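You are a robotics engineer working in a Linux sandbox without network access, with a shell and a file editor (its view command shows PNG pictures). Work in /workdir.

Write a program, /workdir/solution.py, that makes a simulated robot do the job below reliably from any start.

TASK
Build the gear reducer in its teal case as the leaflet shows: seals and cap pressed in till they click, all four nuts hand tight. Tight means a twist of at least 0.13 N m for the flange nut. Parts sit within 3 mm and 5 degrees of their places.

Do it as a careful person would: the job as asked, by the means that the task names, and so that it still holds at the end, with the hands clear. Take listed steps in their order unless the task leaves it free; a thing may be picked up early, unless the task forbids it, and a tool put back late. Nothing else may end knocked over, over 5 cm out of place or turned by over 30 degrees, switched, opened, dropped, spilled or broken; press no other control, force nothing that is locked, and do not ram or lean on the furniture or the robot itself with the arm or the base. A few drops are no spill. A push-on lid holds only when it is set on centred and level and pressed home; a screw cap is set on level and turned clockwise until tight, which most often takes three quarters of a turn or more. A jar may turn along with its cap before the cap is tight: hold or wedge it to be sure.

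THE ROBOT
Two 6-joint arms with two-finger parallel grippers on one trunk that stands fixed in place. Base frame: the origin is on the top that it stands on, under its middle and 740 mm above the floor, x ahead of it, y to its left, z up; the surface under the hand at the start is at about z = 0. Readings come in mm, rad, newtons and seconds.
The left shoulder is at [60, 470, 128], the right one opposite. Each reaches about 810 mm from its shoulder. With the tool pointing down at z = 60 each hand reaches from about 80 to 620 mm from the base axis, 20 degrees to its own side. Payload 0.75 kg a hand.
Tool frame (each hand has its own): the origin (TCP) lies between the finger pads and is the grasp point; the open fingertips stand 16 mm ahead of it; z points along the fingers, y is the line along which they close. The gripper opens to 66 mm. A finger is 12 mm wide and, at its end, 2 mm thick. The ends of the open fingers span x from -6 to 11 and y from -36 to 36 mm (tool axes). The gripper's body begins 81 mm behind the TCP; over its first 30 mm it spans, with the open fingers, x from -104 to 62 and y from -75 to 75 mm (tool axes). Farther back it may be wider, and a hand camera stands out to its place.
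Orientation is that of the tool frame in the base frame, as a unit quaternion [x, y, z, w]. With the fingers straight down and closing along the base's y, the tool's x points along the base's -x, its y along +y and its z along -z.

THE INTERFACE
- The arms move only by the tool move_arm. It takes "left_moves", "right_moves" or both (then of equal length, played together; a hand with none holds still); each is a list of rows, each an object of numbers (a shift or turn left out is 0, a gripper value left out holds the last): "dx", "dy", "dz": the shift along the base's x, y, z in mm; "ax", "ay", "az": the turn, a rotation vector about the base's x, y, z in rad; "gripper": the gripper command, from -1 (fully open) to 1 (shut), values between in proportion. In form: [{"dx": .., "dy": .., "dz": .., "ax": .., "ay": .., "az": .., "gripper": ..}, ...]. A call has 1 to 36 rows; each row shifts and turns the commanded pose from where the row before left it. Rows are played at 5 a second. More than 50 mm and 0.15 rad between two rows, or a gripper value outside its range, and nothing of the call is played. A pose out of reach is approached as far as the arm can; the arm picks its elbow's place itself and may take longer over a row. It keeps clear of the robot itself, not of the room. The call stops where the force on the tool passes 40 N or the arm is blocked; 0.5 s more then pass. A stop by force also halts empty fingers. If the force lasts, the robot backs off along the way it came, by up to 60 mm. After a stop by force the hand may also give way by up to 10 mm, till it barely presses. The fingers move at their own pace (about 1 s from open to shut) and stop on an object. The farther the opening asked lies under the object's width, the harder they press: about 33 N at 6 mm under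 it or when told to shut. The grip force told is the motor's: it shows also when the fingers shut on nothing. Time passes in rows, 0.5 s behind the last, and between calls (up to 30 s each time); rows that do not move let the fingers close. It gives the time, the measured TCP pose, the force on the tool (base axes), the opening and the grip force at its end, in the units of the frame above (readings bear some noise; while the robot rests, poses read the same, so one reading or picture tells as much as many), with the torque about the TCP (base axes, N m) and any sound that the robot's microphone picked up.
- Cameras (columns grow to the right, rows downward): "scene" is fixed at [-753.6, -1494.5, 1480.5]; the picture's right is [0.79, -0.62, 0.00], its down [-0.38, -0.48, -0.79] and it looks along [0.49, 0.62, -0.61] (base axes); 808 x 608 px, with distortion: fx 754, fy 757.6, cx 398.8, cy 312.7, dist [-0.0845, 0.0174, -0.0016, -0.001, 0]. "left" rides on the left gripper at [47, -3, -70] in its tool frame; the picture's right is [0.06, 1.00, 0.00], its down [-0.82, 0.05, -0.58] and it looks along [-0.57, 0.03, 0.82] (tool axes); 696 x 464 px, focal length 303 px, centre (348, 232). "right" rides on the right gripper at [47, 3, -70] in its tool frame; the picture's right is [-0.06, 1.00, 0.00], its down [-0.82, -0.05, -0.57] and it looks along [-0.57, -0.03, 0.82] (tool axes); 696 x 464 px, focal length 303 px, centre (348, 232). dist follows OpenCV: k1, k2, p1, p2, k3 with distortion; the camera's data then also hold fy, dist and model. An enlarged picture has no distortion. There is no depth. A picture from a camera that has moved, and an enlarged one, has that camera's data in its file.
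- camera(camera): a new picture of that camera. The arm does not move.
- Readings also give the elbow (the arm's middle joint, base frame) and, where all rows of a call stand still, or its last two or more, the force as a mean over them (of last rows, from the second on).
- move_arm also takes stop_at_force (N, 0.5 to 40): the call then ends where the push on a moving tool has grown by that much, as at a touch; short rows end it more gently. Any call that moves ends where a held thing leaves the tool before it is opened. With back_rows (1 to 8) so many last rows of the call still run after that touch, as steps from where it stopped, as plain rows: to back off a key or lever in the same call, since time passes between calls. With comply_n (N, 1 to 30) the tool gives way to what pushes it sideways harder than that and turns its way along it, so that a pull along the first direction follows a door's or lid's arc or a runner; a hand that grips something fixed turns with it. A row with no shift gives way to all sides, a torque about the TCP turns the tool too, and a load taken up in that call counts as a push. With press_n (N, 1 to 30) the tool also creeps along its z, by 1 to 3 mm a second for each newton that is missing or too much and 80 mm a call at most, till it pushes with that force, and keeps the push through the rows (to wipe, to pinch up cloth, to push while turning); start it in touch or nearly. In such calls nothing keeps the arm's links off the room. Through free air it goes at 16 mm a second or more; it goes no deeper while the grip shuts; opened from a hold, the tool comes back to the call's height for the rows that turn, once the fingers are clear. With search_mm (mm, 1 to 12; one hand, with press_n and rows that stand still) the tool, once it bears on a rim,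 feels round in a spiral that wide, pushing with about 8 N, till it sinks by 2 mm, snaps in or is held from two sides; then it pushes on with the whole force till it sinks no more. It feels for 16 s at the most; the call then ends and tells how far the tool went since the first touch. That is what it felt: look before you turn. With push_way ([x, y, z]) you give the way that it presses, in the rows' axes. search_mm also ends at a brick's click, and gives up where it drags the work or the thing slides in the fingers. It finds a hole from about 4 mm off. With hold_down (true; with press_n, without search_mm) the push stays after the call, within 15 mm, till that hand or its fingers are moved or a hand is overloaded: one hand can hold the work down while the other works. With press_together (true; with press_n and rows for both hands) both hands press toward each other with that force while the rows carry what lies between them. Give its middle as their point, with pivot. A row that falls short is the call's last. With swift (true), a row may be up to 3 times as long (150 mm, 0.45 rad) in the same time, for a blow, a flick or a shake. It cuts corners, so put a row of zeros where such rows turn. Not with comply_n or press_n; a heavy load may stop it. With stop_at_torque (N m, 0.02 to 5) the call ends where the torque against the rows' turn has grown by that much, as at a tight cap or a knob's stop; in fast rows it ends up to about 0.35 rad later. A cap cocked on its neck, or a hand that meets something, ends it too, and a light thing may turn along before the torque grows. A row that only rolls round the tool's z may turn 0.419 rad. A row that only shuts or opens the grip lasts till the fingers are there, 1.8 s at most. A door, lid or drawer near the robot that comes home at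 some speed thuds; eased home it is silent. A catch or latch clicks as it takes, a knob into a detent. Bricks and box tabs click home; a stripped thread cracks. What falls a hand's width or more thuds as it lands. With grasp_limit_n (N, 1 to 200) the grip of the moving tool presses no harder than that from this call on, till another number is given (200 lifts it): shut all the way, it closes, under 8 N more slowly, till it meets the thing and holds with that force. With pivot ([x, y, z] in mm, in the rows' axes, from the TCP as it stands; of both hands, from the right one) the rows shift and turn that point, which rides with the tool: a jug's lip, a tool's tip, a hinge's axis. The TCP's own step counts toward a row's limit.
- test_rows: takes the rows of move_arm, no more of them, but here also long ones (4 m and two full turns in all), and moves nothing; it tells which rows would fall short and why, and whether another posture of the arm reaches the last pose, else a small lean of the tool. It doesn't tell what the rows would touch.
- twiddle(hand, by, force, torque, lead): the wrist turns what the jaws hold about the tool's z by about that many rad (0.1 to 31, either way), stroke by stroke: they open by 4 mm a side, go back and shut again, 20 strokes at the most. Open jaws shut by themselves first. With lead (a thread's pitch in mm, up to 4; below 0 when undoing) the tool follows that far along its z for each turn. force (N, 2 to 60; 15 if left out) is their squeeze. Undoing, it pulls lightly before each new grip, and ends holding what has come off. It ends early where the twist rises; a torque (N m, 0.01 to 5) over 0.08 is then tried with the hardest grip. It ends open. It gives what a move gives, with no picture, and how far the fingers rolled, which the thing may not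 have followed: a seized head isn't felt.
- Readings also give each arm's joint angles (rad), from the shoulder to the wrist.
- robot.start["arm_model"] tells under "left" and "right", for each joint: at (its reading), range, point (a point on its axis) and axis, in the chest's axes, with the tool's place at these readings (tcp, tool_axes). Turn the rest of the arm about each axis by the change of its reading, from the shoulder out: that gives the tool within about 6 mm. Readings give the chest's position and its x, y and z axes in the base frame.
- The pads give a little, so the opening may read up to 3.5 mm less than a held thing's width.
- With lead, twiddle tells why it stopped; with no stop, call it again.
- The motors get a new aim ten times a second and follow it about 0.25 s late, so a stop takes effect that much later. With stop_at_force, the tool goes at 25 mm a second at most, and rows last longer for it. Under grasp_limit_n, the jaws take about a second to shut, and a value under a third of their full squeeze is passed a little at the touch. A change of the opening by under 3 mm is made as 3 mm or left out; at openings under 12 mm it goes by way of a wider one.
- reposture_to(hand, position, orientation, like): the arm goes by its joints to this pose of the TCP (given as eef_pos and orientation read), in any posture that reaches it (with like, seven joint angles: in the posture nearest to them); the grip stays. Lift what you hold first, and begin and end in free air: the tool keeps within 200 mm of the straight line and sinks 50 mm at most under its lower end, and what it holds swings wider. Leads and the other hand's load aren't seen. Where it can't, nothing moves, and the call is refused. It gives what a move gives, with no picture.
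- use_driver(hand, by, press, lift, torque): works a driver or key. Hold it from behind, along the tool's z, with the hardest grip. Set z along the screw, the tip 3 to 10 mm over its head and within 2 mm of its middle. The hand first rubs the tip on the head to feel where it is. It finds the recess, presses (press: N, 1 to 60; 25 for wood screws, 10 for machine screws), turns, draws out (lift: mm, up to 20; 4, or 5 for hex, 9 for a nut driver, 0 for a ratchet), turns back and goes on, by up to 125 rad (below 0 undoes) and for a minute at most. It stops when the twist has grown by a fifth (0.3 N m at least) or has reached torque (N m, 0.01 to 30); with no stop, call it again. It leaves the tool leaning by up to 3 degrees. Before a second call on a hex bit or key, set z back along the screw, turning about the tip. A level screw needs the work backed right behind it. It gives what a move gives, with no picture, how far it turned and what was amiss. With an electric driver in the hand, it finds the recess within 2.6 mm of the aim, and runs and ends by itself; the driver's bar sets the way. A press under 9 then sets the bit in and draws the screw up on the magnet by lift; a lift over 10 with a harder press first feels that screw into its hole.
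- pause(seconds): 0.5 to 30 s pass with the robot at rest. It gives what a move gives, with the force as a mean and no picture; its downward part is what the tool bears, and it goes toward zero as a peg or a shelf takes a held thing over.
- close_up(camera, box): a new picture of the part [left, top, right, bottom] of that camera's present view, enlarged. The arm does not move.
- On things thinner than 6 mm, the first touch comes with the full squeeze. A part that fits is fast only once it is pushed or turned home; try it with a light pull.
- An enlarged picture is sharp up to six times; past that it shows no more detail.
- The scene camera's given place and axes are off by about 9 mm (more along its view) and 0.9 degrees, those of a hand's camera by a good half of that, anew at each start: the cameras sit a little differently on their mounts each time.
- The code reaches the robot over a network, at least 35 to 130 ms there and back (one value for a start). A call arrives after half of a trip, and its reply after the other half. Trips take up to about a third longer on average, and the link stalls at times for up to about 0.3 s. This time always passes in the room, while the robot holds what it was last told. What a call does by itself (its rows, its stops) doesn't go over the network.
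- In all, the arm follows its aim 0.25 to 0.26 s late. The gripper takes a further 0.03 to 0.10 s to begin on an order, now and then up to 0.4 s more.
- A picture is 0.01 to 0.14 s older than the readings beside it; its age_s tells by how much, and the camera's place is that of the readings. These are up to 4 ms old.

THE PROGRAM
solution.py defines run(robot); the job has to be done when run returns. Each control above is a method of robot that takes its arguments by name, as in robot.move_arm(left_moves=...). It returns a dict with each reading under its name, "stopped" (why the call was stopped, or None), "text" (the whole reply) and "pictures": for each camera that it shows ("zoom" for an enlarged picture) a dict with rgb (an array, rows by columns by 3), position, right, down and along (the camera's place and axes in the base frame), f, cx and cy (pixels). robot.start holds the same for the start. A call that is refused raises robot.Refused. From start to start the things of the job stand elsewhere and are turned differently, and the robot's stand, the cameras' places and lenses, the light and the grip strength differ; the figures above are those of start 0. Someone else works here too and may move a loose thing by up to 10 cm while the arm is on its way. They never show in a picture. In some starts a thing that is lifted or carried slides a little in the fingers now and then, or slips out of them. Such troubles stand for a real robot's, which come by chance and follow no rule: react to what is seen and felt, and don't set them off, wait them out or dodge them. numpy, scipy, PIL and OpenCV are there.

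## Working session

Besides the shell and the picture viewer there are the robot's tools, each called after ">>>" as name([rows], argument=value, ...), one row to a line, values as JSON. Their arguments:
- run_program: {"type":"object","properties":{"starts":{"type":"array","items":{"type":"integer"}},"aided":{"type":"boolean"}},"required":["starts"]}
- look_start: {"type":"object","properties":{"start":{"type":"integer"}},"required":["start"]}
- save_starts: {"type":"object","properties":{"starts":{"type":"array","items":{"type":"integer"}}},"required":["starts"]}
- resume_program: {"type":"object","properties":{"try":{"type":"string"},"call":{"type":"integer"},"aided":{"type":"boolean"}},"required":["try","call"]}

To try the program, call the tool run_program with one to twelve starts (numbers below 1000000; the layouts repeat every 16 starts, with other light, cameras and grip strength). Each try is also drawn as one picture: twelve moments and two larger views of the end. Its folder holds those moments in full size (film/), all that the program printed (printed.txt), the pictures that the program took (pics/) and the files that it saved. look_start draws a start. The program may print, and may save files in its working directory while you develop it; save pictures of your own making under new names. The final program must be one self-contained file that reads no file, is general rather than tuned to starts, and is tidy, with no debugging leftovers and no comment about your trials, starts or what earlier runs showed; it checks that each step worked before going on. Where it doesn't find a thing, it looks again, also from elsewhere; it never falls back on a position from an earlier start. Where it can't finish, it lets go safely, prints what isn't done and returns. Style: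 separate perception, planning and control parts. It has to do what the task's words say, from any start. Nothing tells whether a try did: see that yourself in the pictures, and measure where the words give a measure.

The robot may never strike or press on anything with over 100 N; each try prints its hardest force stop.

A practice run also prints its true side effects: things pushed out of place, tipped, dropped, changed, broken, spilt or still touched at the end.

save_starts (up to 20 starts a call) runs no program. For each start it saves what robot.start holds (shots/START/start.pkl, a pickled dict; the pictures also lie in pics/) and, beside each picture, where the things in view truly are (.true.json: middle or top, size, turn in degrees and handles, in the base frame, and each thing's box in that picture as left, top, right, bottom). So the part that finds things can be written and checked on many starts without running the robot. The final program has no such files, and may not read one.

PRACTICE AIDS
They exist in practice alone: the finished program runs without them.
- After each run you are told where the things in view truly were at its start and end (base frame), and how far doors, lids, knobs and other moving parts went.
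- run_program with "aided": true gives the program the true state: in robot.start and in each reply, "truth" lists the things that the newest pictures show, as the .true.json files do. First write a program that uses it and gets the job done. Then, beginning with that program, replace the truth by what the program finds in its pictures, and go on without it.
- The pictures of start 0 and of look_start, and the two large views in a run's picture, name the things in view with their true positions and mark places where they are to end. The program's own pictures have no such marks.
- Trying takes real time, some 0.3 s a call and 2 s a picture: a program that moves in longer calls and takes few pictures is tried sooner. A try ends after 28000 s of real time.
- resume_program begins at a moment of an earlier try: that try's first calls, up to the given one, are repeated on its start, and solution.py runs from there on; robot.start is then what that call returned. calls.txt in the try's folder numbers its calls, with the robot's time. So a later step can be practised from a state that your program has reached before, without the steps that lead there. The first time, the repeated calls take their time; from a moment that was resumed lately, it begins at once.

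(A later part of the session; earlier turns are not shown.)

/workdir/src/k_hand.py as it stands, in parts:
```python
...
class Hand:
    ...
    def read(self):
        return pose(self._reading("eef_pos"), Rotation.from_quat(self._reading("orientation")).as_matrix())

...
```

```bash
cd /workdir; cat src/n_job.py
```

```text
# ======================================================================================
# CONTROL: the leaflet's steps
# ======================================================================================

ATTEMPTS = 8
MESHING = tuple(np.array([0, 0.5, 0.25, -0.25]) * 2 * np.pi / PINION.fold)
KEYING = tuple(rad([0, 0, 3, -3, 6, -6]))
NUT_TRAVEL = 9.0                # how far a nut's thread takes it down


@dataclass
class Step:
    """A part and its seat, which is given in the case's frame."""
    name: str
    part: Part
    seat: Seat
    slack: float                # how far above its seat the part may seem to stand when it is home
    spans: tuple = ()           # the openings at which the fingertips can press on it
    clicks: bool = False

    @property
    def forces(self):
        """How hard the part may be pressed, go after go. A nut gets as many goes."""
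        return (35, 35, 35) if self.clicks else (14, 20, 28) if self.spans or self.part is NUT else ()

    def has_entered(self, miss):
        """Whether a part that is so far off its place can be pressed or screwed home from there."""
        if self.part is NUT:
            return length(miss[:2]) < 2.2 and miss[2] < self.seat.entry - 3
        return length(miss[:2]) < 4 + 10 * length(miss[3:5])

    def is_home(self, miss):
        if self.part is GASKET:
            return length(miss[:2]) < 2.2 and miss[2] < self.slack
        return length(miss[:2]) < 2.2 and miss[2] < self.slack and length(miss[3:5]) < rad(4.2)


def at(y, z, x=0.0):
    return pose([x, y, z])


STEPS = [
    Step("large bearing in the case", LARGE_BEARING, Seat(at(OUTPUT, 17), (6.9,), 3), 2.8, (36,)),
    Step("layshaft's bearing in the case", SMALL_BEARING, Seat(at(LAY, 17), (6.9,), 3), 2.8, (24, 16)),
    Step("pinion's bearing in the case", SMALL_BEARING, Seat(at(INPUT, 17), (6.9,), 3), 2.8, (24, 16)),
    Step("hollow shaft", HOLLOW_SHAFT, Seat(at(OUTPUT, 18), (11,)), 5.5),
    Step("wheel", WHEEL, Seat(at(OUTPUT, 32), (74, 19), keyed=True, hosts=(HOLLOW_SHAFT,), twists=KEYING), 8),
    Step("sleeve", SLEEVE, Seat(at(OUTPUT, 58), (48,), 2), 4),
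    Step("layshaft", LAYSHAFT, Seat(at(LAY, 18), (13, 10), twists=MESHING), 4),
    Step("input pinion", PINION, Seat(at(INPUT, 18), (16, 10), twists=MESHING), 4.5),
    Step("gasket", GASKET, Seat(at(0, 67.5), release=37.5, keyed=True, by_eye=True), 25),
    Step("cover", COVER, Seat(at(0, 69.5), (33.5, 5.5), keyed=True, hosts=(LAYSHAFT, PINION, GASKET)), 3),
    Step("large bearing in the cover", LARGE_BEARING, Seat(at(OUTPUT, 75.5), (30.5,), 12.7, hosts=(COVER,)), 3, (36,)),
    Step("layshaft's bearing in the cover", SMALL_BEARING, Seat(at(LAY, 75.5), (17,), 13.5, hosts=(COVER,)), 2.8, (22,)),
    Step("pinion's bearing in the cover", SMALL_BEARING, Seat(at(INPUT, 75.5), (46.5,), 13.5, hosts=(COVER,)), 2.8, (22,)),
    Step("small seal", SMALL_SEAL, Seat(at(INPUT, 86.5), (35.5,), 3, hosts=(COVER,)), 5.5, (24,), clicks=True),
    Step("cap", CAP, Seat(at(LAY, 86.5), release=3.5, hosts=(COVER,), by_eye=True), 5.5, (16,), clicks=True),
    Step("large seal", LARGE_SEAL, Seat(at(OUTPUT, 87.5), (18.5,), 2, hosts=(COVER,)), 5.5, (35,), clicks=True),
    *(Step(f"nut {number}", NUT, Seat(at(y, 84.8, x), (18.2,), NUT_TRAVEL, hosts=(COVER,)), 2.6)
      for number, (x, y) in enumerate(STUDS, 1)),
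]


class Job:
    """Works through the steps, checks each one and mends what went wrong."""

    def __init__(self, robot):
        self.cell, self.bench = Cell(robot), None
        self.todo, self.surveys = list(STEPS), 0

    def _take_stock(self, views):
        take_stock(views, self.bench, [step.part for step in self.todo], [arm.shoulder for arm in self.cell.arms.values()])
        self.surveys += 1
        note("STOCK", [(item.part.name, item.place.round().tolist(), np.round(getattr(item, "why", 0), 2).tolist()) for item in self.bench.loose])

    def look_round(self):
        views = self.cell.look_round()
        robot = [Item(MAST, pose([-10, 0, 0]))] + [Item(PEDESTAL, pose(arm.shoulder * (1, 1, 0))) for arm in self.cell.arms.values()]
        self.bench = Bench(self.cell.case, robot)
        self._take_stock(views)

    def _search(self, step):
        """Looks at the whole bench anew. If a part for the step is short there and stands on its seat, gives that."""
        self._take_stock(self.cell.sweep_again(self.surveys))
        if sum(item.part is step.part for item in self.bench.loose) < sum(other.part is step.part for other in self.todo):
            item = Item(step.part, self.bench.case.pose @ step.seat.pose)
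            if inspect(self.cell, self.bench, item, step.seat.entry) is not None:
                return item
        return None

    def _seat(self, step):
        """A step's seat in the base frame."""
        frame = self.bench.case.pose @ step.seat.pose
        if step.part is WHEEL:
            shaft = self.bench.fitted_one(HOLLOW_SHAFT)
            find_key(self.cell, shaft)
            frame[:3, :3] = shaft.pose[:3, :3]
        hosts = tuple(item for item in self.bench.fitted if item.part in step.seat.hosts)
        return replace(step.seat, pose=frame, hosts=hosts)

    def _reach_for(self, part, seat):
        """A hand that stands over a part of this kind and has a way to move it."""
        items = [item for item in self.bench.loose if item.part is part]
        items = [item for item in items if self.bench.on_case(item)] or items
        for _ in range(3):
            hold = plan_move(self.bench, self.cell.arms, items, seat)
            if hold is None:
                raise Missing(f"no {part.name} is within reach")
            note("PLAN", part.name, hold.item.place, hold.side, hold.grip.toll, np.degrees([*hold.slant, hold.taken, hold.set_down]), round(hold.merit), hold.seat is seat)
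            carrier, items = Carrier(self.cell, self.bench, hold), [hold.item]
            if carrier.approach():
                break
        return carrier

    def _move_part(self, carrier):
        """Carries out one move. A part that does not go in is put back."""
        carrier.pick()
        try:
            carrier.insert()
        except Slipped:
            raise
        except Trouble:
            carrier.put_back()
            raise
        carrier.let_go()

    def _fetch(self, step):
        """Brings a step's part to its seat, by way of the table if no hand can do it in one move."""
        seat = self._seat(step)
        for _ in range(3):
            carrier = self._reach_for(step.part, seat)
            try:
                self._move_part(carrier)
            except Slipped as slip:
                self.bench.loose.remove(carrier.item)
                lost_at = carrier.pose
                carrier.leave()
                if length((lost_at - seat.pose)[:2, 3]) > 15:
                    raise Missing(str(slip)) from slip
                return Item(step.part, seat.pose.copy())
            if carrier.seat is seat:
                self.bench.loose.remove(carrier.item)
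                return carrier.item
        raise Trouble(f"the {step.part.name} does not get to its place")

    def _secure(self, step, item, clicks):
        """Presses or screws a part home as far as it needs that. Gives whether it is home, and where it was last seen."""
        pressed, tight, seen = None, False, None
        for force in (*step.forces, None):
            if step.clicks and self.cell.link.clicks > clicks:
                return True, seen
            seen = inspect(self.cell, self.bench, item, step.seat.entry)
            if seen is None:
                break
            miss = difference(seen, item.pose)
            if step.is_home(miss) and (tight if step.part is NUT else not step.clicks or force is None):
                return True, seen
            if force is None or not step.has_entered(miss):
                break
            if step.part is NUT:
                item.pose[:3, :3] = turn(heading(seen[:3, 0]) * Z)
                tight = Fastener(self.cell, self.bench, item, float(np.clip(miss[2], 0, NUT_TRAVEL))).run()
            else:
                pressed = press(self.cell, self.bench, item, step.spans, force, pressed)
        return False, seen

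    def do(self, step):
        """Goes at a step until its part is seen to be home."""
        bench, clicks = self.bench, self.cell.link.clicks
        placed, lost = None, False
        for _ in range(ATTEMPTS):
            try:
                if placed is None:
                    placed, lost = self._search(step) if lost else None, False
                    placed = placed or self._fetch(step)
                    bench.fitted.append(placed)
                home, seen = self._secure(step, placed, clicks)
                if home:
                    return
                bench.fitted.remove(placed)
                placed = None
                if seen is None:
                    raise Missing(f"the {step.part.name} is not in its place")
                bench.loose.append(Item(step.part, seen))
            except Trouble as trouble:
                print(f"{step.name}: {trouble}")
                note("TROUBLE", repr(trouble))
                lost |= isinstance(trouble, Missing)
        raise Hopeless(f"the {step.part.name} could not be fitted")

    def build(self):
        if self.bench is None:
            self.look_round()
        while self.todo:
            note(begin(self))
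            self.do(self.todo[0])
            del self.todo[0]

    def stand_clear(self):
        for hand in (self.cell.active, *self.cell.hands.values()):
            try:
                self.cell.park(hand)
            except Trouble as trouble:
                print(trouble)


def run(robot):
    job = Job(robot)
    try:
        job.build()
    except (Trouble, Hopeless) as reason:
        print(f"Stopped: {reason}. Not done: {', '.join(step.name for step in job.todo)}.")
    else:
        print("The gear reducer is built.")
    job.stand_clear()
```

```bash
cd /workdir; cat src/k_hand.py src/l_cell.py
```

```text
# ======================================================================================
# CONTROL: the arms
# ======================================================================================

ROW_KEYS = ("dx", "dy", "dz", "ax", "ay", "az")
WIDEST = 66.0
FINGERTIPS = np.array([PAD, 0, TIP])
# How widely each joint's resting place scatters from move to move.
SCATTER = np.array([1.7, 1.5, 4.0, 1.9, 3.5, 2.4]) / 1000
# Joint steps too small to be worth starting: the other joints make up for them.
STICKING = np.array([0.4, 13.0, 1.0, 1.0, 0.8, 1.5]) / 1000


class Trouble(Exception):
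    """Something did not work as it should, and may be tried again."""


class Missing(Trouble):
    """A part is not where it was thought to be."""


class Slipped(Trouble):
    """A part has left the fingers."""


class Hopeless(Exception):
    """The job cannot be finished."""


def joint_play(arm, q):
    """Half the play that friction leaves between each joint and its command."""
    span = length((arm.tool(q)[:3, 3] - arm.shoulder)[:2])
    return np.array([2.6, 2 + 0.03 * span, 6.5, 3.2, 2.5, 2.4]) / 1000


class Link:
    """The robot with its newest readings and a count of the clicks that it has heard."""

    def __init__(self, robot):
        self.robot, self.readings, self.clicks = robot, robot.start, 0

    def move(self, **arguments):
        """Plays one call. Gives why it was stopped, refused or fell short, or None."""
        try:
            self.readings = self.robot.move_arm(**arguments)
        except self.robot.Refused as refusal:
            return f"refused: {refusal}"
        lines = self.readings["text"].splitlines()
        self.clicks += any(line.startswith("heard") and ("snap" in line or "click" in line) for line in lines)
        return self.readings["stopped"] or next((line for line in lines if "out of reach" in line), None)

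    def picture(self, camera, box=None):
        reply = self.robot.camera(camera=camera) if box is None else self.robot.close_up(camera=camera, box=box)
        return reply["pictures"][camera if box is None else "zoom"]


class Hand:
    """An arm with its gripper and camera. Its goals are true poses of the tool."""

    def __init__(self, link, side, calibration):
        self.link, self.side, self.calibration = link, side, calibration
        self.arm = calibration.arms[side]
        self.lose_course()
        self.unloaded = 0.0         # the highest upward force read in free air hereabouts
        self.camera = View(link.readings["pictures"][side], side, self.read, self.opening)

    def _reading(self, name):
        return self.link.readings[f"{self.side}_{name}"]

    @property
    def read(self):
        return pose(self._reading("eef_pos"), Rotation.from_quat(self._reading("orientation")).as_matrix())

    @property
    def tool(self):
        return self.calibration.tool(self.side, self.read)

    @property
    def opening(self):
        return self._reading("gripper_width")

    @property
    def force(self):
        return np.array(self._reading("wrist_force"))

    @property
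    def torque(self):
        return np.array(self._reading("torque"))

    @property
    def squeeze(self):
        return self._reading("gripper_force")

    # ---- pictures

    def _view(self, picture):
        return self.calibration.place(View(picture, self.side, self.read, self.opening))

    def look(self, points=None):
        """A picture, enlarged to hold these points if any are given."""
        if points is None:
            return self._view(self.link.picture(self.side))
        camera, size = self.camera, np.array(self.camera.rgb.shape[1::-1])
        camera.pose = self.tool @ self.calibration.mount(camera)
        pixels = np.clip(camera.project(points), 0, size)
        half = size / 2 * np.clip((np.ptp(pixels, axis=0) / size).max(), 1 / 6, 1)
        middle = np.clip((pixels.min(0) + pixels.max(0)) / 2, half, size - half)
        return self._view(self.link.picture(self.side, [int(edge) for edge in np.r_[middle - half, middle + half]]))

    def look_wide(self):
        """All that lies under and ahead of the hand, enlarged twice."""
        height, width = self.camera.rgb.shape[:2]
        return self._view(side_by_side(*(self.link.picture(self.side, [left, 0, left + width // 2, height // 2])
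                                         for left in (0, width // 2))))

    # ---- where the joints rest, their scatter apart

    def lose_course(self):
        self.course, self.doubt = self.arm.solve(self.read), np.full(6, 0.02 ** 2)
        self.bearing = np.zeros(6)      # the way that each joint last moved
        self.sag = np.zeros(6)          # how far each joint's command lies beyond it, play apart

    def correct_course(self):
        """A Kalman step with the readings of a hand that touches nothing."""
        surprise = self.arm.solve(self.read) - self.course
        doubt = np.maximum(self.doubt, surprise ** 2 - 4 * SCATTER ** 2)
        gain = doubt / (doubt + SCATTER ** 2)
        self.course, self.doubt = self.course + gain * surprise, doubt * (1 - gain)
        self.sag = np.clip(self.sag - gain * surprise, -0.08, 0.08)

    @property
    def aim(self):
        """Where the tool would rest if it touched nothing."""
        return self.calibration.tool(self.side, self.arm.tool(self.course))

    # ---- motions

    def _joint_path(self, goals, pace, point):
        """Joint angles, row by row, along straight legs. A wide turn follows the joints' own way."""
        path, start = [], self.arm.tool(self.course)
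        for goal in goals:
            end = self.calibration.reading_for(self.side, goal)
            q_start, q_end = self.arm.solve(start), self.arm.solve(end)
            step, roll = difference(end, start), abs(q_end - q_start)[5]
            count = int(np.ceil(max(length(step[:3]) / pace, max(length(step[3:]), roll) / 0.135, 1e-6)))
            for share in np.arange(1, count + 1) / count:
                tool = nudged(start, share * step)
                if max(length(step[3:]), roll) > 0.6:
                    tool[:3, :3] = self.arm.tool(q_start + share * (q_end - q_start))[:3, :3]
                path.append(self.arm.solve(within_reach(self.arm, tool, 5, point)))
            start = end
        return path

    def _rows(self, path, point):
        """Rows that lead the joints along a path, taking up their play where they turn back."""
        now, bearing, moving = self.course, self.bearing, np.zeros(6, bool)
        rows, command = [], self.arm.tool(now + self.sag + bearing * joint_play(self.arm, now))
        for q in path:
            going = np.ones(6, bool)
            for joint in (1, 2, 3, 0, 4, 5):
                step = q[joint] - now[joint]
                going[joint] = abs(step) > STICKING[joint] or moving[joint] and step * bearing[joint] > 0
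                if not going[joint]:
                    q = self.arm.with_joints_held(q, now, ~going, point)
            bearing = np.where(going, np.sign(q - now), bearing)
            now, moving, last = q, moving | going, command
            command = self.arm.tool(now + self.sag + bearing * joint_play(self.arm, now))
            step = difference(command, last)
            count = int(np.ceil(max(length(step[:3]) / 49.5, length(step[3:]) / 0.148, 1e-6)))
            rows += [dict(zip(ROW_KEYS, map(float, step / count))) for _ in range(count)]
        self.doubt = self.doubt + (0.025 * length(now - self.course)) ** 2 + (0.25 * SCATTER) ** 2
        self.doubt += (0.15 * (bearing - self.bearing) * joint_play(self.arm, now)) ** 2
        self.course, self.bearing = now, bearing
        return rows

    def play(self, rows, **options):
        """Plays rows. Gives why they were stopped, or None."""
        for first in range(0, len(rows), 36):
            stopped = self.link.move(**{f"{self.side}_moves": rows[first:first + 36]}, **options)
            if stopped:
                self.lose_course()
                if "left the tool" in stopped:
                    raise Slipped(f"the {self.side} hand has lost its part")
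                return stopped
        return None

    def move(self, *goals, point=FINGERTIPS, pace=45.0, opening=None, touch=False, **options):
        """Moves through the goals. 'point' rides on the tool and is kept on its course most exactly."""
        rows = self._rows(self._joint_path(goals, pace, point), point) + [{"dz": 0.0}] * 2
        if opening is not None:
            rows[0]["gripper"] = self._grip_value(opening)
        stopped = self.play(rows, **options)
        if stopped and "robot's body" in stopped and length((goals[-1] - self.tool)[:3, 3]) > 3:
            self.arm.barred.append(goals[-1])
        if not (stopped or touch):
            self.correct_course()
            self.unloaded = max(self.unloaded, self.force[2])
        return stopped

    def travel(self, goal, level, pace=45.0, **options):
        """Goes up to a level, across and down to the goal. An arm that falls behind goes on more slowly."""
        for slower in (1.0, 0.5, 0.25, 0.1):
            ends = [within_reach(self.arm, raised(end, level - end[2, 3])) for end in (self.aim, goal) if end[2, 3] < level - 5]
            stopped = self.move(*ends, goal, pace=slower * pace, **options)
            if not stopped:
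                self.unloaded = self.force[2]
                return
            if "force" in stopped or "outside" in stopped:
                break
        raise Trouble(f"the {self.side} arm was stopped on its way")

    def rise(self, height):
        """Goes straight up, gently at first."""
        aim = self.aim
        self.move(raised(aim, min(12.0, height)), raised(aim, height), pace=12)

    def settle(self, goal, point=FINGERTIPS, sideways=1.0, upward=1.5, tries=3):
        """Moves in free air until a point that rides on the tool is where the goal puts it."""
        for _ in range(tries):
            miss = carry(goal, point) - carry(self.tool, point)
            if length(miss[:2]) < sideways and abs(miss[2]) < upward:
                return
            self.move(goal, point=point, pace=12)

    def above(self, goal, point=FINGERTIPS):
        return (carry(self.tool, point) - carry(goal, point))[2]

    @property
    def push(self):
        """How hard the tool bears on something below it."""
        return self.force[2] - self.unloaded

    def lower(self, goal, point=FINGERTIPS, pace=4.0, push=5.0):
        """Goes down to a goal, aiming deeper while the joints stay behind, unless it takes more than this push.

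        Gives by how much it last aimed deeper.
        """
        deeper = 0.0
        for _ in range(5):
            stopped = self.move(raised(goal, -deeper), point=point, pace=pace, touch=True)
            if stopped or self.above(goal, point) < 1.2 or self.push > push:
                break
            deeper += np.clip(self.above(goal, point), 1.5, 6)
        return deeper

    def descend(self, goal):
        """Lowers the fingers to where they may touch something. Tells whether they got there."""
        deeper = self.lower(goal, pace=6)
        if self.above(goal) < -1.2:
            self.move(raised(goal, -deeper - 0.7 * self.above(goal)), touch=True)
        return self.above(goal) < 2.0

    def bear_down(self, force, clicks):
        """Pushes down harder and harder, up to a force or until more than so many clicks are heard, and eases off."""
        depth = 0.0
        while self.link.clicks == clicks and self.force[2] < force and depth < 1.8 * force:
            step = float(np.clip(0.7 * (force - self.force[2]), 3, 12))
            if self.play([{"dz": -step / 3}] * 3 + [{"dz": 0.0}] * 2):
                return
            depth += step
            note("   bear", depth, self.force, self.tool[:3, 3])
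        if depth:
            self.play([{"dz": depth / 4}] * 4)

    @staticmethod
    def _grip_value(opening):
        return float(np.clip(1 - 2 * opening / WIDEST, -1, 1))

    def grip(self, opening):
        """Sets the fingers and waits for them."""
        self.play([{"gripper": self._grip_value(opening)}])
        return self.opening

# ======================================================================================
# CONTROL: looking round and calibrating
# ======================================================================================

CLEAR_LEVEL = 165.0
# Where each hand stops to look at the bench, and how far it leans forward there.
SWEEPS = {"left": [(380, 140, 0.15), (250, 130, -0.03), (110, 150, -0.1), (250, 340, -0.08), (440, 340, 0.0)],
          "right": [(390, -130, 0.15), (250, -120, -0.03), (110, -140, -0.1), (150, -340, -0.1), (280, -400, -0.05),
                    (380, -290, 0.0), (440, -420, 0.0), (540, -330, 0.15)]}


class Cell:
    """The two hands and what is known of their surroundings."""

    def __init__(self, robot):
        self.link = Link(robot)
        chest = np.array(robot.start["chest position"])
        self.arms = {side: Kinematics(robot.start["arm_model"][side], chest) for side in SIDES}
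        self.calibration = Calibration(self.arms)
        self.hands = {side: Hand(self.link, side, self.calibration) for side in SIDES}
        self.active = self.hands["left"]

    @property
    def case(self):
        return self.calibration.case()

    def park(self, hand):
        """Takes a hand to its own side, out of the other one's way."""
        goal = pose([330, hand.arm.shoulder[1] * 0.88, 260], tool_axes(0))
        if length(difference(goal, hand.tool)[:3]) > 30:
            hand.travel(goal, CLEAR_LEVEL + 30)

    def take(self, side):
        """Gives one hand the bench."""
        self.park(self.hands["left" if side == "right" else "right"])
        self.active = self.hands[side]
        return self.active

    def view_of(self, target, swing):
        """Brings a hand to where its camera looks down on a point."""
        stands = {side: viewpoint(hand, target, max(175.0, 240 - target[2]), swing) for side, hand in self.hands.items()}
        hand = self.take(max(stands, key=lambda side: lean_of(stands[side]) + 0.2 * (side == self.active.side)))
        hand.travel(stands[hand.side], CLEAR_LEVEL - 15)
        hand.grip(WIDEST)
        return hand

    def calibrate_fingers(self, hand):
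        """Learns how a camera sits on its hand from pictures of the fingers at three openings."""
        learned = 0
        for opening in (32, 48, WIDEST, 22, 40, 56):
            hand.grip(opening)
            view = hand.look(carry(hand.tool, [[20, -48, TIP], [-30, 48, 0]]))
            fit = fit_fingers(view, 4 if learned else 18)
            learned += fit.share > 0.62 and self.calibration.learn_fingers(view, fit)
            note("fingers", hand.side, opening, round(fit.share, 2), learned, deg(difference(fit.pose, view.tool)))
            if learned == 3:
                return
        if not learned:
            raise Hopeless(f"the {hand.side} camera does not show its fingers as expected")

    def sweep(self, hand, variant=0):
        """Pictures of one half of the bench from high up. Each variant looks from other places."""
        views = []
        for x, y, lean in SWEEPS[hand.side]:
            stand = pose([x, y, 290], tool_axes(0, lean))
            if variant:
                other = pose(stand[:3, 3] + 40 * radial(2.4 * variant), tool_axes(0.3 * (-1) ** variant, lean))
                stand = other if reachable(hand.arm, other) else stand
            hand.travel(within_reach(hand.arm, stand), CLEAR_LEVEL, opening=WIDEST)
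            views.append(hand.look_wide())
        return views

    def sweep_again(self, variant):
        """New pictures of the whole bench."""
        sides = sorted(SIDES, key=lambda side: side != self.active.side)
        return [view for side in sides for view in self.sweep(self.take(side), variant)]

    def calibrate_arm(self, hand, spins):
        """Looks at the empty case in several postures and learns the arm's errors from it."""
        learned = 0
        postures = [(250, 0, 0), (235, -0.9, 0.1), (250, -0.4, 0.45), (235, 0.9, 0.1), (300, 0.4, -0.15), (225, 0, 0.2)]
        for distance, swing, lean in 2 * postures:
            hand.travel(viewpoint(hand, carry(self.case, [0, -12, 40]), distance, swing, lean), CLEAR_LEVEL - 25)
            view = hand.look()
            if learned:
                start = best_shifts(view, empty_case, self.case, 8, 2)[0]
                fit = fit_shape(view, empty_case, start, spread(10, 3), [4, 3, 2, 1.5, 1, 1])
            else:
                fit = search_case(view, self.case, spins)
                if len(spins) > 1 and fit.share > 0.42:
                    self.calibration.rough_case = pose(self.case[:3, 3], turn(heading(fit.pose[:3, 0]) * Z))
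            learned += fit.share > 0.42 and self.calibration.learn_case(view, fit)
            note("case", hand.side, round(fit.share, 2), learned)
            if learned == len(postures):
                return
        if learned < 3:
            raise Hopeless(f"the {hand.side} camera does not find the case")

    def look_round(self):
        """Calibrates both arms and gives pictures of the whole bench."""
        views = []
        for side in SIDES:
            hand = self.take(side)
            views += self.sweep(hand)
            self.calibrate_fingers(hand)
        rough = spot_case([self.calibration.place(view) for view in views])
        if rough is None:
            raise Hopeless("the case is not in sight")
        self.calibration.rough_case = pose(rough)
        for side, spins in (("right", np.arange(0, 2 * np.pi, rad(15))), ("left", [0.0])):
            hand = self.take(side)
            hand.grip(WIDEST)
            self.calibrate_arm(hand, spins)
        return [self.calibration.place(view) for view in views]
```

```bash
cd /workdir; cat src/g_scene.py src/g_survey.py
```

```text
# ======================================================================================
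# PERCEPTION: colours and the case
# ======================================================================================

TABLE_TINT = np.float32([0.13, 0.33])


def tints(view):
    """A view's cues with the table's brightness taken as 0 and the colour cast taken out."""
    sample = view.cues[::4, ::4][view.hidden[::4, ::4] == 0]
    table = TABLE_TINT
    for width in (0.2, 0.1, 0.07):
        near = sample[(abs(sample[:, 1:] - table) < width).all(1) & (sample[:, 0] > 4.0)]
        if len(near) < 50:
            return view.cues - np.float32([4.9, 0, 0])
        table = np.median(near[:, 1:], axis=0)
    return view.cues - np.float32(np.r_[np.median(near[:, 0]), table - TABLE_TINT])


def blobs(mask):
    """The pixels of each connected patch of a mask, the largest first."""
    count, labels, stats, _ = cv2.connectedComponentsWithStats(mask.astype(np.uint8))
    order = 1 + np.argsort(-stats[1:, cv2.CC_STAT_AREA])
    return [np.argwhere(labels == label)[:, ::-1].astype(float) for label in order[:30]]


def spot_case(views):
    """Roughly where the case stands: its floor is the largest reddish patch."""
    best, best_area = None, 1500.0
    for view in views:
        tint = tints(view)
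        for pixels in blobs((tint[..., 1] > 0.42) & (tint[..., 2] < 0.45) & (view.hidden == 0))[:1]:
            points = view.on_level(pixels, FLOOR)
            area = (view.depth(points) ** 3).sum() / view.f ** 2 / (view.eye[2] - FLOOR)
            if area > best_area:
                best, best_area = points.mean(0) * (1, 1, 0), area
    return best


def slid_on_table(view, frame, seen, height):
    """A frame moved on its own level until its point at this height appears where that of another frame does."""
    point = carry(frame, height * Z)
    return shifted(frame, view.on_level(view.project(carry(seen, height * Z)), point[2]) - point)


def search_case(view, rough, spins):
    """Fits the empty case in a view whose camera may be some degrees off."""
    starts, spot = [], spot_case([view])
    for spin in spins:
        frame = spun(rough if spot is None else pose(spot, rough[:3, :3]), spin)
        for reach in (48, 24):
            frame = slid_on_table(view, frame, best_shifts(view, empty_case, frame, reach, 3)[0], RIM / 2)
        starts.append(fit_shape(view, empty_case, frame, spread(10, 3, spin=8), [7, 6, 4, 3]))
    frame = max(starts, key=lambda fit: fit.matched).pose
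    tilts = [nudged(frame, np.r_[0, 0, 0, tilt]) for tilt in 0.06 * np.array([0 * X, X, -X, Y, -Y])]
    fits = [fit_shape(view, empty_case, best_shifts(view, empty_case, tilted, 8, 2)[0], spread(10, 3), [5, 4, 3, 2, 1.5, 1, 1])
            for tilted in tilts]
    return max(fits, key=lambda fit: fit.matched)


def fit_fingers(view, reach):
    """Finds the hand's own fingers in its picture, as a pose of the tool."""
    def shape(_eye):
        return finger_outline(view.opening)

    view.hidden[:] = 0
    starts = [best_shifts(view, shape, shifted(view.tool, depth * view.pose[:3, 2]), reach, 1)[0]
              for depth in np.linspace(-reach, reach, 1 + 2 * (reach // 4))]
    fits = [fit_shape(view, shape, start, spread(6, 0.4), [4, 3, 2, 1, 0.5, 0.5], faint=0.15) for start in starts]
    return max(fits, key=lambda fit: fit.matched)


# ======================================================================================
# PERCEPTION: measuring parts
# ======================================================================================


def best_spin(view, shape, frame, period, count):
    """Turns a shape about its axis to where its edges match best."""
    def score(turned):
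        outline = seen_outline(view, shape, turned)
        return edge_score(view, outline, *view.normals(outline), 1.5) if len(outline) > 8 else -1

    return max((spun(frame, angle) for angle in (np.arange(count) / count - 0.5) * period), key=score)


def fit_part(view, part, shape, guess, prior, reaches, start):
    """Fits a part. One with teeth or flats is turned to them first, and once more when its place is better known."""
    if part.fold < 2:
        return fit_shape(view, shape, guess, prior, reaches, start)
    fits = []
    for _ in range(2):
        start = best_spin(view, shape, start, 2 * np.pi / part.fold, 10)
        fits.append(fit_shape(view, shape, spun(guess, heading((inverse(guess) @ start)[:3, 0])), prior, reaches, start))
        start = fits[-1].pose
        if fits[-1].share > 0.8:
            break
    return max(fits, key=lambda fit: fit.matched)


def measure_on_table(view, item, reach):
    """Fits a part that stands within reach of where it is thought to be."""
    part, fits = item.part, []
    reaches = (2.5, *part.reaches) if part.fold == 1 or not item.upright else part.reaches
    for swing in [0] if item.upright else rad([0, 4, -4, 8, -8]):
        guess = turned_about(item.pose, item.middle, swing * Z)
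        for seen in best_shifts(view, part, guess, reach, max(0.8, reach / 14), 1 if swing else 3):
            frame = slid_on_table(view, guess, seen, 0.6 * part.height)
            fits.append(fit_part(view, part, part, frame, spread(3, 0.3, 1.5, 5), reaches, frame))
    best = max(fits, key=lambda fit: fit.matched)
    if part is WHEEL:
        best.pose = turned_to_keyway(view, best.pose)
    return best


def measure_in_hand(view, part, expected, askew):
    """Fits a held part. The pads let it slide along them and pitch, but hardly anything else unless it was taken askew."""
    axes, pads = np.kron(np.eye(2), view.tool[:3, :3]), carry(view.tool, [PAD, 0, TIP - 3])
    prior = np.diag(np.r_[2.5, 0.6, 2.5, rad([6.0 if askew else 1.0, 3.0, 12.0 if part is NUT else 2.0])] ** 2)
    lever = moved_origin(expected[:3, 3] - pads)
    prior = lever @ axes @ prior @ axes.T @ lever.T
    reaches = (3, 2, *part.reaches) if part.fold == 1 else part.reaches
    fits = [fit_shape(view, part, expected, prior, reaches, start)
            for start in [expected] + best_shifts(view, part, expected, 7, 0.7, 2)]
    for pitch in rad([5, -5, 10, -10, 16, -16, 23, -23]):
        if max(fit.share for fit in fits) < 0.6:
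            start = best_shifts(view, part, turned_about(expected, pads, pitch * view.tool[:3, 1]), 9, 0.7)[0]
            fits.append(fit_shape(view, part, start, prior, reaches))
    return max(fits, key=lambda fit: fit.matched)


def leaning_poses(view, part, shape, seat, count):
    """The poses at which the edges of a part that leans on its seat match best."""
    outline = shape(carry(inverse(seat), view.eye))
    outline = outline[::max(1, len(outline) // 120)]
    pitch, pivots = (0.035, [0]) if part.height > 30 else (0.08, [0, part.height])
    slopes = np.arange(-0.4, 0.41, pitch)
    frames = [raised(turned_about(seat, carry(seat, pivot * Z), [x, y, 0]), height)
              for x in slopes for y in slopes if np.hypot(x, y) < 0.41 for pivot in pivots for height in (0, 3, 6, 9, 12)]
    pixels, normals = (np.array(column) for column in zip(*(view.normals(outline.placed(frame)) for frame in frames)))
    scores = edge_score(view, outline, pixels, normals, 0.8 * view.f / view.depth(seat[:3, 3]))
    return [frames[index] for index in np.argsort(-scores)[:count]]


def measure_on_case(view, part, shape, seat, highest):
    """Fits a part that has been set on its seat. It may stand too high, lean or lie off centre."""
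    def guesses():
        yield from ((raised(seat, height), 0.7) for height in np.arange(0, highest + 4, 3.5))
        yield from ((frame, 1.5) for frame in leaning_poses(view, part, shape, seat, 8))
        yield from ((frame, 1.5) for frame in best_shifts(view, shape, raised(seat, highest), 12, 1, 3))

    fits = []
    for guess, doubt in guesses():
        start = best_shifts(view, shape, guess, 2 * doubt, 0.4 * doubt)[0]
        fits.append(fit_part(view, part, shape, guess, spread(doubt, 6, 4, 4), part.reaches, start))
        if fits[-1].share > part.plain + (0.22 if part.fold or part.height > 15 else 0.3):
            break
    return max(fits, key=lambda fit: fit.share * np.sqrt(fit.matched))


def measure_key(view, shaft):
    """How clearly the hollow shaft's key shows, and the shaft's pose with its x through the key."""
    frame = fit_shape(view, HOLLOW_SHAFT, shaft, spread(1.5, 0.5, 1, 0.01), HOLLOW_SHAFT.reaches).pose
    angles = heading(carry(inverse(frame), view.eye)) + rad(np.arange(-52, 52.1, 0.5))
    scores = mark_scores(view, KEY, [spun(frame, angle) for angle in angles])
    return scores.max(), spun(shaft, angles[scores.argmax()])


def turned_to_keyway(view, wheel):
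    """The wheel's pose turned tooth by tooth until its x lies in the keyway, if that shows clearly."""
    frames = [spun(wheel, tooth * 2 * np.pi / WHEEL.fold) for tooth in range(WHEEL.fold)]
    scores = mark_scores(view, KEYWAY, frames)
    return frames[scores.argmax()] if scores.max() > 1.3 * np.sort(scores)[-4] else wheel


def measure_assembly(view, bench):
    """Where the case appears to be from the arm's present posture."""
    shape = bench.assembly(view.eye)
    lever = moved_origin(bench.case.place - view.tool[:3, 3])
    prior = lever @ spread(1.5, 0.3) @ lever.T
    return fit_shape(view, shape, bench.case.pose, prior, [3, 2, 1.5, 1, 0.7, 0.7])

# ======================================================================================
# PERCEPTION: finding the things on the bench
# ======================================================================================


DOUBTFUL, CERTAIN = 0.3, 0.7
# The plainest things are looked for first: the places that they take are closed to the others.
SEARCH_ORDER = [COVER, GASKET, WHEEL, CAP, LARGE_BEARING, SMALL_BEARING, LARGE_SEAL, SMALL_SEAL,
                LAYSHAFT, HOLLOW_SHAFT, PINION, SLEEVE, NUT]


def ramp(values, zero, one):
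    return np.clip((values - zero) / (one - zero), 0, 1)


def colour_maps(view):
    """How much each pixel of a view is of each colour, from 0 to 255."""
    tint = tints(view)
    light, red, yellow = np.moveaxis(tint, -1, 0)
    rough = cv2.GaussianBlur(abs(tint - cv2.GaussianBlur(tint, (0, 0), 3)).sum(-1), (0, 0), 2.5)
    maps = {"table": ramp(abs(red - 0.135), 0.09, 0.05) * ramp(abs(yellow - 0.335), 0.14, 0.08)
            * ramp(light, -0.9, -0.6) * ramp(rough, 0.16, 0.08),
            "red": cv2.dilate(ramp(red, 0.28, 0.45), np.ones((5, 5))),
            "green": cv2.dilate(ramp(red, -0.05, -0.18) * ramp(yellow, 0.25, 0.38), np.ones((5, 5))),
            "grey": cv2.dilate(ramp(yellow, 0.26, 0.16) * ramp(abs(red - 0.04), 0.14, 0.08) * ramp(light, -1.1, -0.7), np.ones((3, 3))),
            "yellow": ramp(yellow, 0.65, 0.85),
            "bronze": ramp(yellow, 0.38, 0.5) * ramp(red, -0.05, 0.05) * ramp(light, -0.8, -0.5),
            "teal": ramp(red, -0.15, -0.3) * ramp(yellow, 0.25, 0.1),
            "black": ramp(light, -0.6, -0.9) * ramp(yellow, 0.28, 0.2),
            "dim": ramp(light, -0.35, -0.75),
            "pale": ramp(yellow, 0.29, 0.23) * ramp(abs(red - 0.05), 0.08, 0.05) * ramp(light, -0.35, -0.15),
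            "rough": ramp(rough, 0.07, 0.2)}
    return {name: cv2.pyrDown((255 * values).astype(np.uint8)) for name, values in maps.items()}


class Chart:
    """The bench as seen from straight above, put together from many views, for any height."""
    CORNER, CELL, SHAPE = np.array([0.0, -620.0]), 2.0, (620, 370)

    def __init__(self, views):
        self.views, self.layers = views, {}
        self.colours = [colour_maps(view) for view in views]
        self.weights = []
        for view in views:
            pixels = np.stack(np.meshgrid(*(np.arange(0, size, 2) for size in view.hidden.shape[::-1])), -1)
            self.weights.append((view.shows(pixels) * np.maximum(-unit(view.ray(pixels))[..., 2], 0) ** 10).astype(np.float32))

    def place(self, cell):
        return np.r_[self.CORNER + self.CELL * np.asarray(cell), 0]

    def layer(self, colour, z):
        """How much of a colour lies on the level z. A half stands for what no view shows."""
        z = 8 * round(z / 8)
        if (colour, z) not in self.layers:
            total, weight = np.full(self.SHAPE, 0.0005, np.float32), np.full(self.SHAPE, 0.001, np.float32)
            for view, colours, weights in zip(self.views, self.colours, self.weights):
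                lens = np.array([[view.f, 0, view.centre[0]], [0, view.f, view.centre[1]], [0, 0, 2]])
                warp = lens @ view.pose[:3, :3].T @ np.c_[self.CELL * X, self.CELL * Y, self.place((0, 0)) + z * Z - view.eye]
                both = cv2.warpPerspective(np.dstack([weights * colours[colour] / 255, weights]), warp, self.SHAPE[::-1],
                                           flags=cv2.INTER_LINEAR | cv2.WARP_INVERSE_MAP)
                total, weight = total + both[..., 0], weight + both[..., 1]
            self.layers[colour, z] = (255 * total / weight).astype(np.uint8)
        return self.layers[colour, z]

    def match(self, swatches):
        """How well swatches fit at each cell, from 0 to 1."""
        score = 1.0
        for colour, points in swatches:
            total = np.zeros(self.SHAPE, np.float32)
            for point in points:
                slide = np.float32([[1, 0, -round(point[0] / self.CELL)], [0, 1, -round(point[1] / self.CELL)]])
                total += cv2.warpAffine(self.layer(colour.split()[-1], point[2]), slide, self.SHAPE[::-1],
                                        flags=cv2.INTER_NEAREST, borderValue=128)
            share = total / (255 * len(points))
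            score = score * (0.05 + 0.95 * (1 - share if colour.startswith("not") else share))
        return score ** (1 / len(swatches))

    def bare_spots(self):
        """A grid of places, each with the radius of the bare table round it."""
        bare = cv2.medianBlur(self.layer("table", 0), 7) > 140
        radius = cv2.distanceTransform(bare.astype(np.uint8), cv2.DIST_L2, 3) * self.CELL
        return [(self.place((column, row)), float(radius[row, column]))
                for row in range(0, self.SHAPE[0], 15) for column in range(0, self.SHAPE[1], 15)]

    def proposals(self, part, tilt):
        """The places where a part's colours fit best, as (score, pose)."""
        swatches = fallen_swatches(part) if tilt else part.swatches
        spins = np.arange(0, 360, 12) if tilt else np.arange(0, 360 / part.fold, 6) if part.fold in (1, 2) else [0]
        best, best_spin = np.zeros(self.SHAPE, np.float32), np.zeros(self.SHAPE)
        for spin in rad(spins):
            score = self.match([(colour, carry(part.resting(tilt, spin), points)) for colour, points in swatches])
            best_spin[score > best], best = spin, np.maximum(best, score)
        rows, columns = np.nonzero((best >= cv2.dilate(best, np.ones((15, 15)))) & (best > 0.5))
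        order = np.argsort(-best[rows, columns])
        return [(float(best[row, column]), shifted(part.resting(tilt, best_spin[row, column]), self.place((column, row))))
                for row, column in zip(rows[order], columns[order])]


def fallen_swatches(part):
    """A shaft that lies on its side covers the table along its axis and leaves it bare beside it."""
    heights = np.linspace(4, part.height - 4, 12)
    radii = [max(tube.outer for tube in part.pieces if tube.low - 3 <= z <= tube.high + 3) for z in heights]
    sides = np.array([[0, side * radius, z] for z, radius in zip(heights, radii) for side in (1, -1)])
    return [("not table", np.vstack([heights[:, None] * Z, sides * (1, 0.7, 1)])), ("rough", sides * (1, 0.9, 1)),
            ("not rough", np.array([-14 * Z, (part.height + 14) * Z])), ("table", sides[::2] + 12 * Y), ("table", sides[1::2] - 12 * Y)]


def clearest_views(views, bench, item):
    """The views that show most of a thing, and from nearest above."""
    def worth(view):
        points = item.hull[::3]
        shown = view.shows(view.project(points)) & ~bench.covers(points, view.eye)
        return (shown.mean() > 0.6) * shown.mean() ** 3 * view.f / length(item.place - view.eye) * unit(view.eye - item.place)[2] ** 2

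    ranked = sorted(((worth(view), index) for index, view in enumerate(views)), reverse=True)
    return [views[index] for value, index in ranked[:3] if value > 0.4 * ranked[0][0] > 0]


def confirm(views, bench, item):
    """Fits a thing's edges where it is thought to be. Gives how well they agree and its pose."""
    fits = [measure_on_table(view, item, 6) for view in clearest_views(views, bench, item)]
    if not fits:
        return 0.0, item.pose
    return np.mean([fit.share for fit in fits]), max(fits, key=lambda fit: fit.matched).pose


def find(chart, bench, part, within_reach_of):
    """The likeliest free place of a part, or None. Its colours propose places and its edges confirm one."""
    def candidates(tilt):
        for score, frame in chart.proposals(part, tilt):
            for ground in bench.grounds(part, frame):
                item = Item(part, raised(frame, ground))
                if min(length((item.place - shoulder)[:2]) for shoulder in within_reach_of) < 660 and bench.has_room_for(item):
                    yield score, item

    best, best_belief = None, DOUBTFUL
    for tilt in (0, *part.tumbles):
        for score, item in islice(candidates(tilt), 14):
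            if best_belief > min(CERTAIN, score):
                break
            share, item.pose = confirm(chart.views, bench, item)
            item.why = (score, share)
            if score * share > best_belief:
                best, best_belief = item, score * share
    return best


def take_stock(views, bench, wanted, shoulders):
    """Finds the wanted parts on the table anew, and the first time also the things that they must not be confused with."""
    chart = Chart(views)
    bench.loose, bench.bare_spots = [], chart.bare_spots()
    for part in (RACK, LEAFLET):
        if not any(item.part is part for item in bench.fixtures):
            bench.fixtures += [Item(part, frame) for _, frame in chart.proposals(part, 0)[:1]]
    for part in SEARCH_ORDER:
        for _ in range(wanted.count(part)):
            item = find(chart, bench, part, shoulders)
            if item is None:
                break
            bench.loose.append(item)
            if part is GASKET and item.place[2] > TRAY.height / 2:
                bench.fixtures = [other for other in bench.fixtures if other.part is not TRAY]
                bench.fixtures.append(Item(TRAY, raised(item.pose, -item.place[2])))
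```

```bash
cd /workdir; rm -f pics/a.png; python dev/show.py 050_start67 167-172 3 0.8; grep -n "" runs/050_start67/calls.txt | sed -n 428,440p | cut -c1-260
```

```text
6
428:428 610.0 s move_arm
429:429 611.5 s move_arm
430:430 611.5 s close_up
431:431 613.1 s move_arm
432:432 614.5 s move_arm
433:433 614.6 s close_up
434:434 616.7 s move_arm
435:435 618.3 s move_arm
436:436 618.4 s close_up
437:437 619.9 s move_arm
438:438 621.7 s move_arm
439:439 624.0 s move_arm
440:440 625.4 s move_arm
```

View /workdir/pics/a.png

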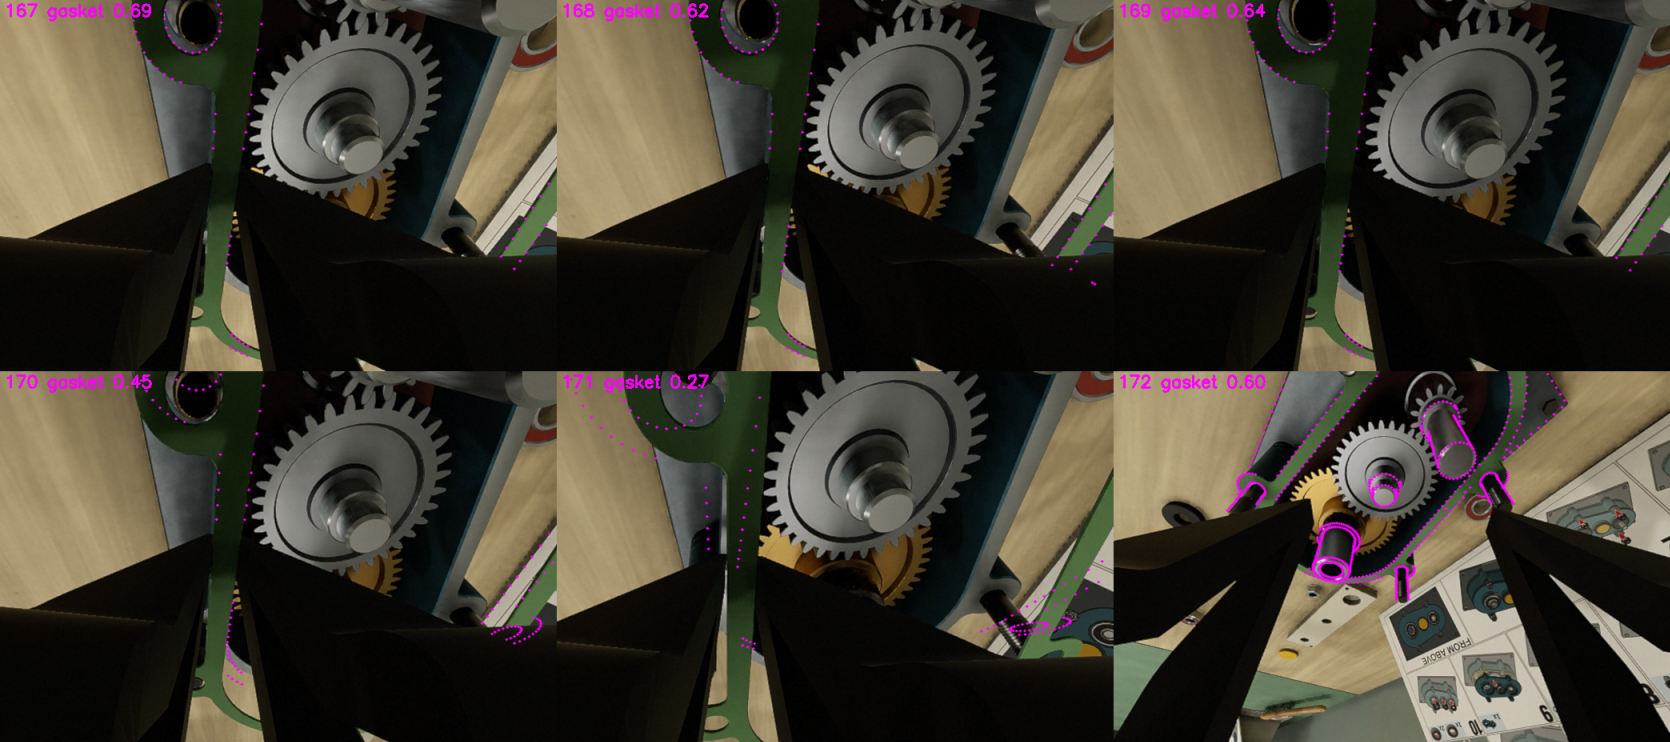

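```bash
cd /workdir; grep -n -i "broke\|gasket" runs/050_start67/printed.txt | head; ls runs/050_start67 | head -30; python - <<'E'
import re
t=open('/workdir/runs/050_start67/replies.txt').read()
print(t[:600])
E
```

```text
cal.pkl
calls.txt
ck_108.pkl
ck_133.pkl
ck_163.pkl
ck_197.pkl
ck_312.pkl
ck_340.pkl
ck_369.pkl
ck_397.pkl
ck_442.pkl
ck_470.pkl
ck_498.pkl
ck_597.pkl
ck_648.pkl
ck_688.pkl
ck_731.pkl
ck_769.pkl
ck_80.pkl
film
film.png
fits.pkl
notes.txt
pics
printed.txt
replies.txt
solution.py
views.pkl
#1 {'right_moves': 6} 
 clock: 1.8
left_eef_pos: [289.7, 23.4, 250.1]
left_orientation: [0.0, 1.0, 0.009, -0.004]
left_wrist_force: [-0.5, -0.9, -0.4]
left_mean force: [0.18, -0.66, -0.41]
left_torque: [-0.02, -0.04, -0.01]
left_gripper_width: 65.9
left_gripper_force: 0.1
left_joint angles: [1.094, 0.667, 0.0, 0.482, 0.0, 2.012, 1.094]
left_elbow: [165.9, 263.1, 327.0]
right_eef_pos: [331.1, -413.3, 259.0]
right_orientation: [0.0, 1.0, 0.003, -0.005]
right_wrist_force: [3.9, 0.0, 1.2]
right_mean force: [2.95, 0.75, 2.01]
right_torque: [-0.03, 0.04, -0.01]
right_gripper_width: 65.9
right_grippe
```

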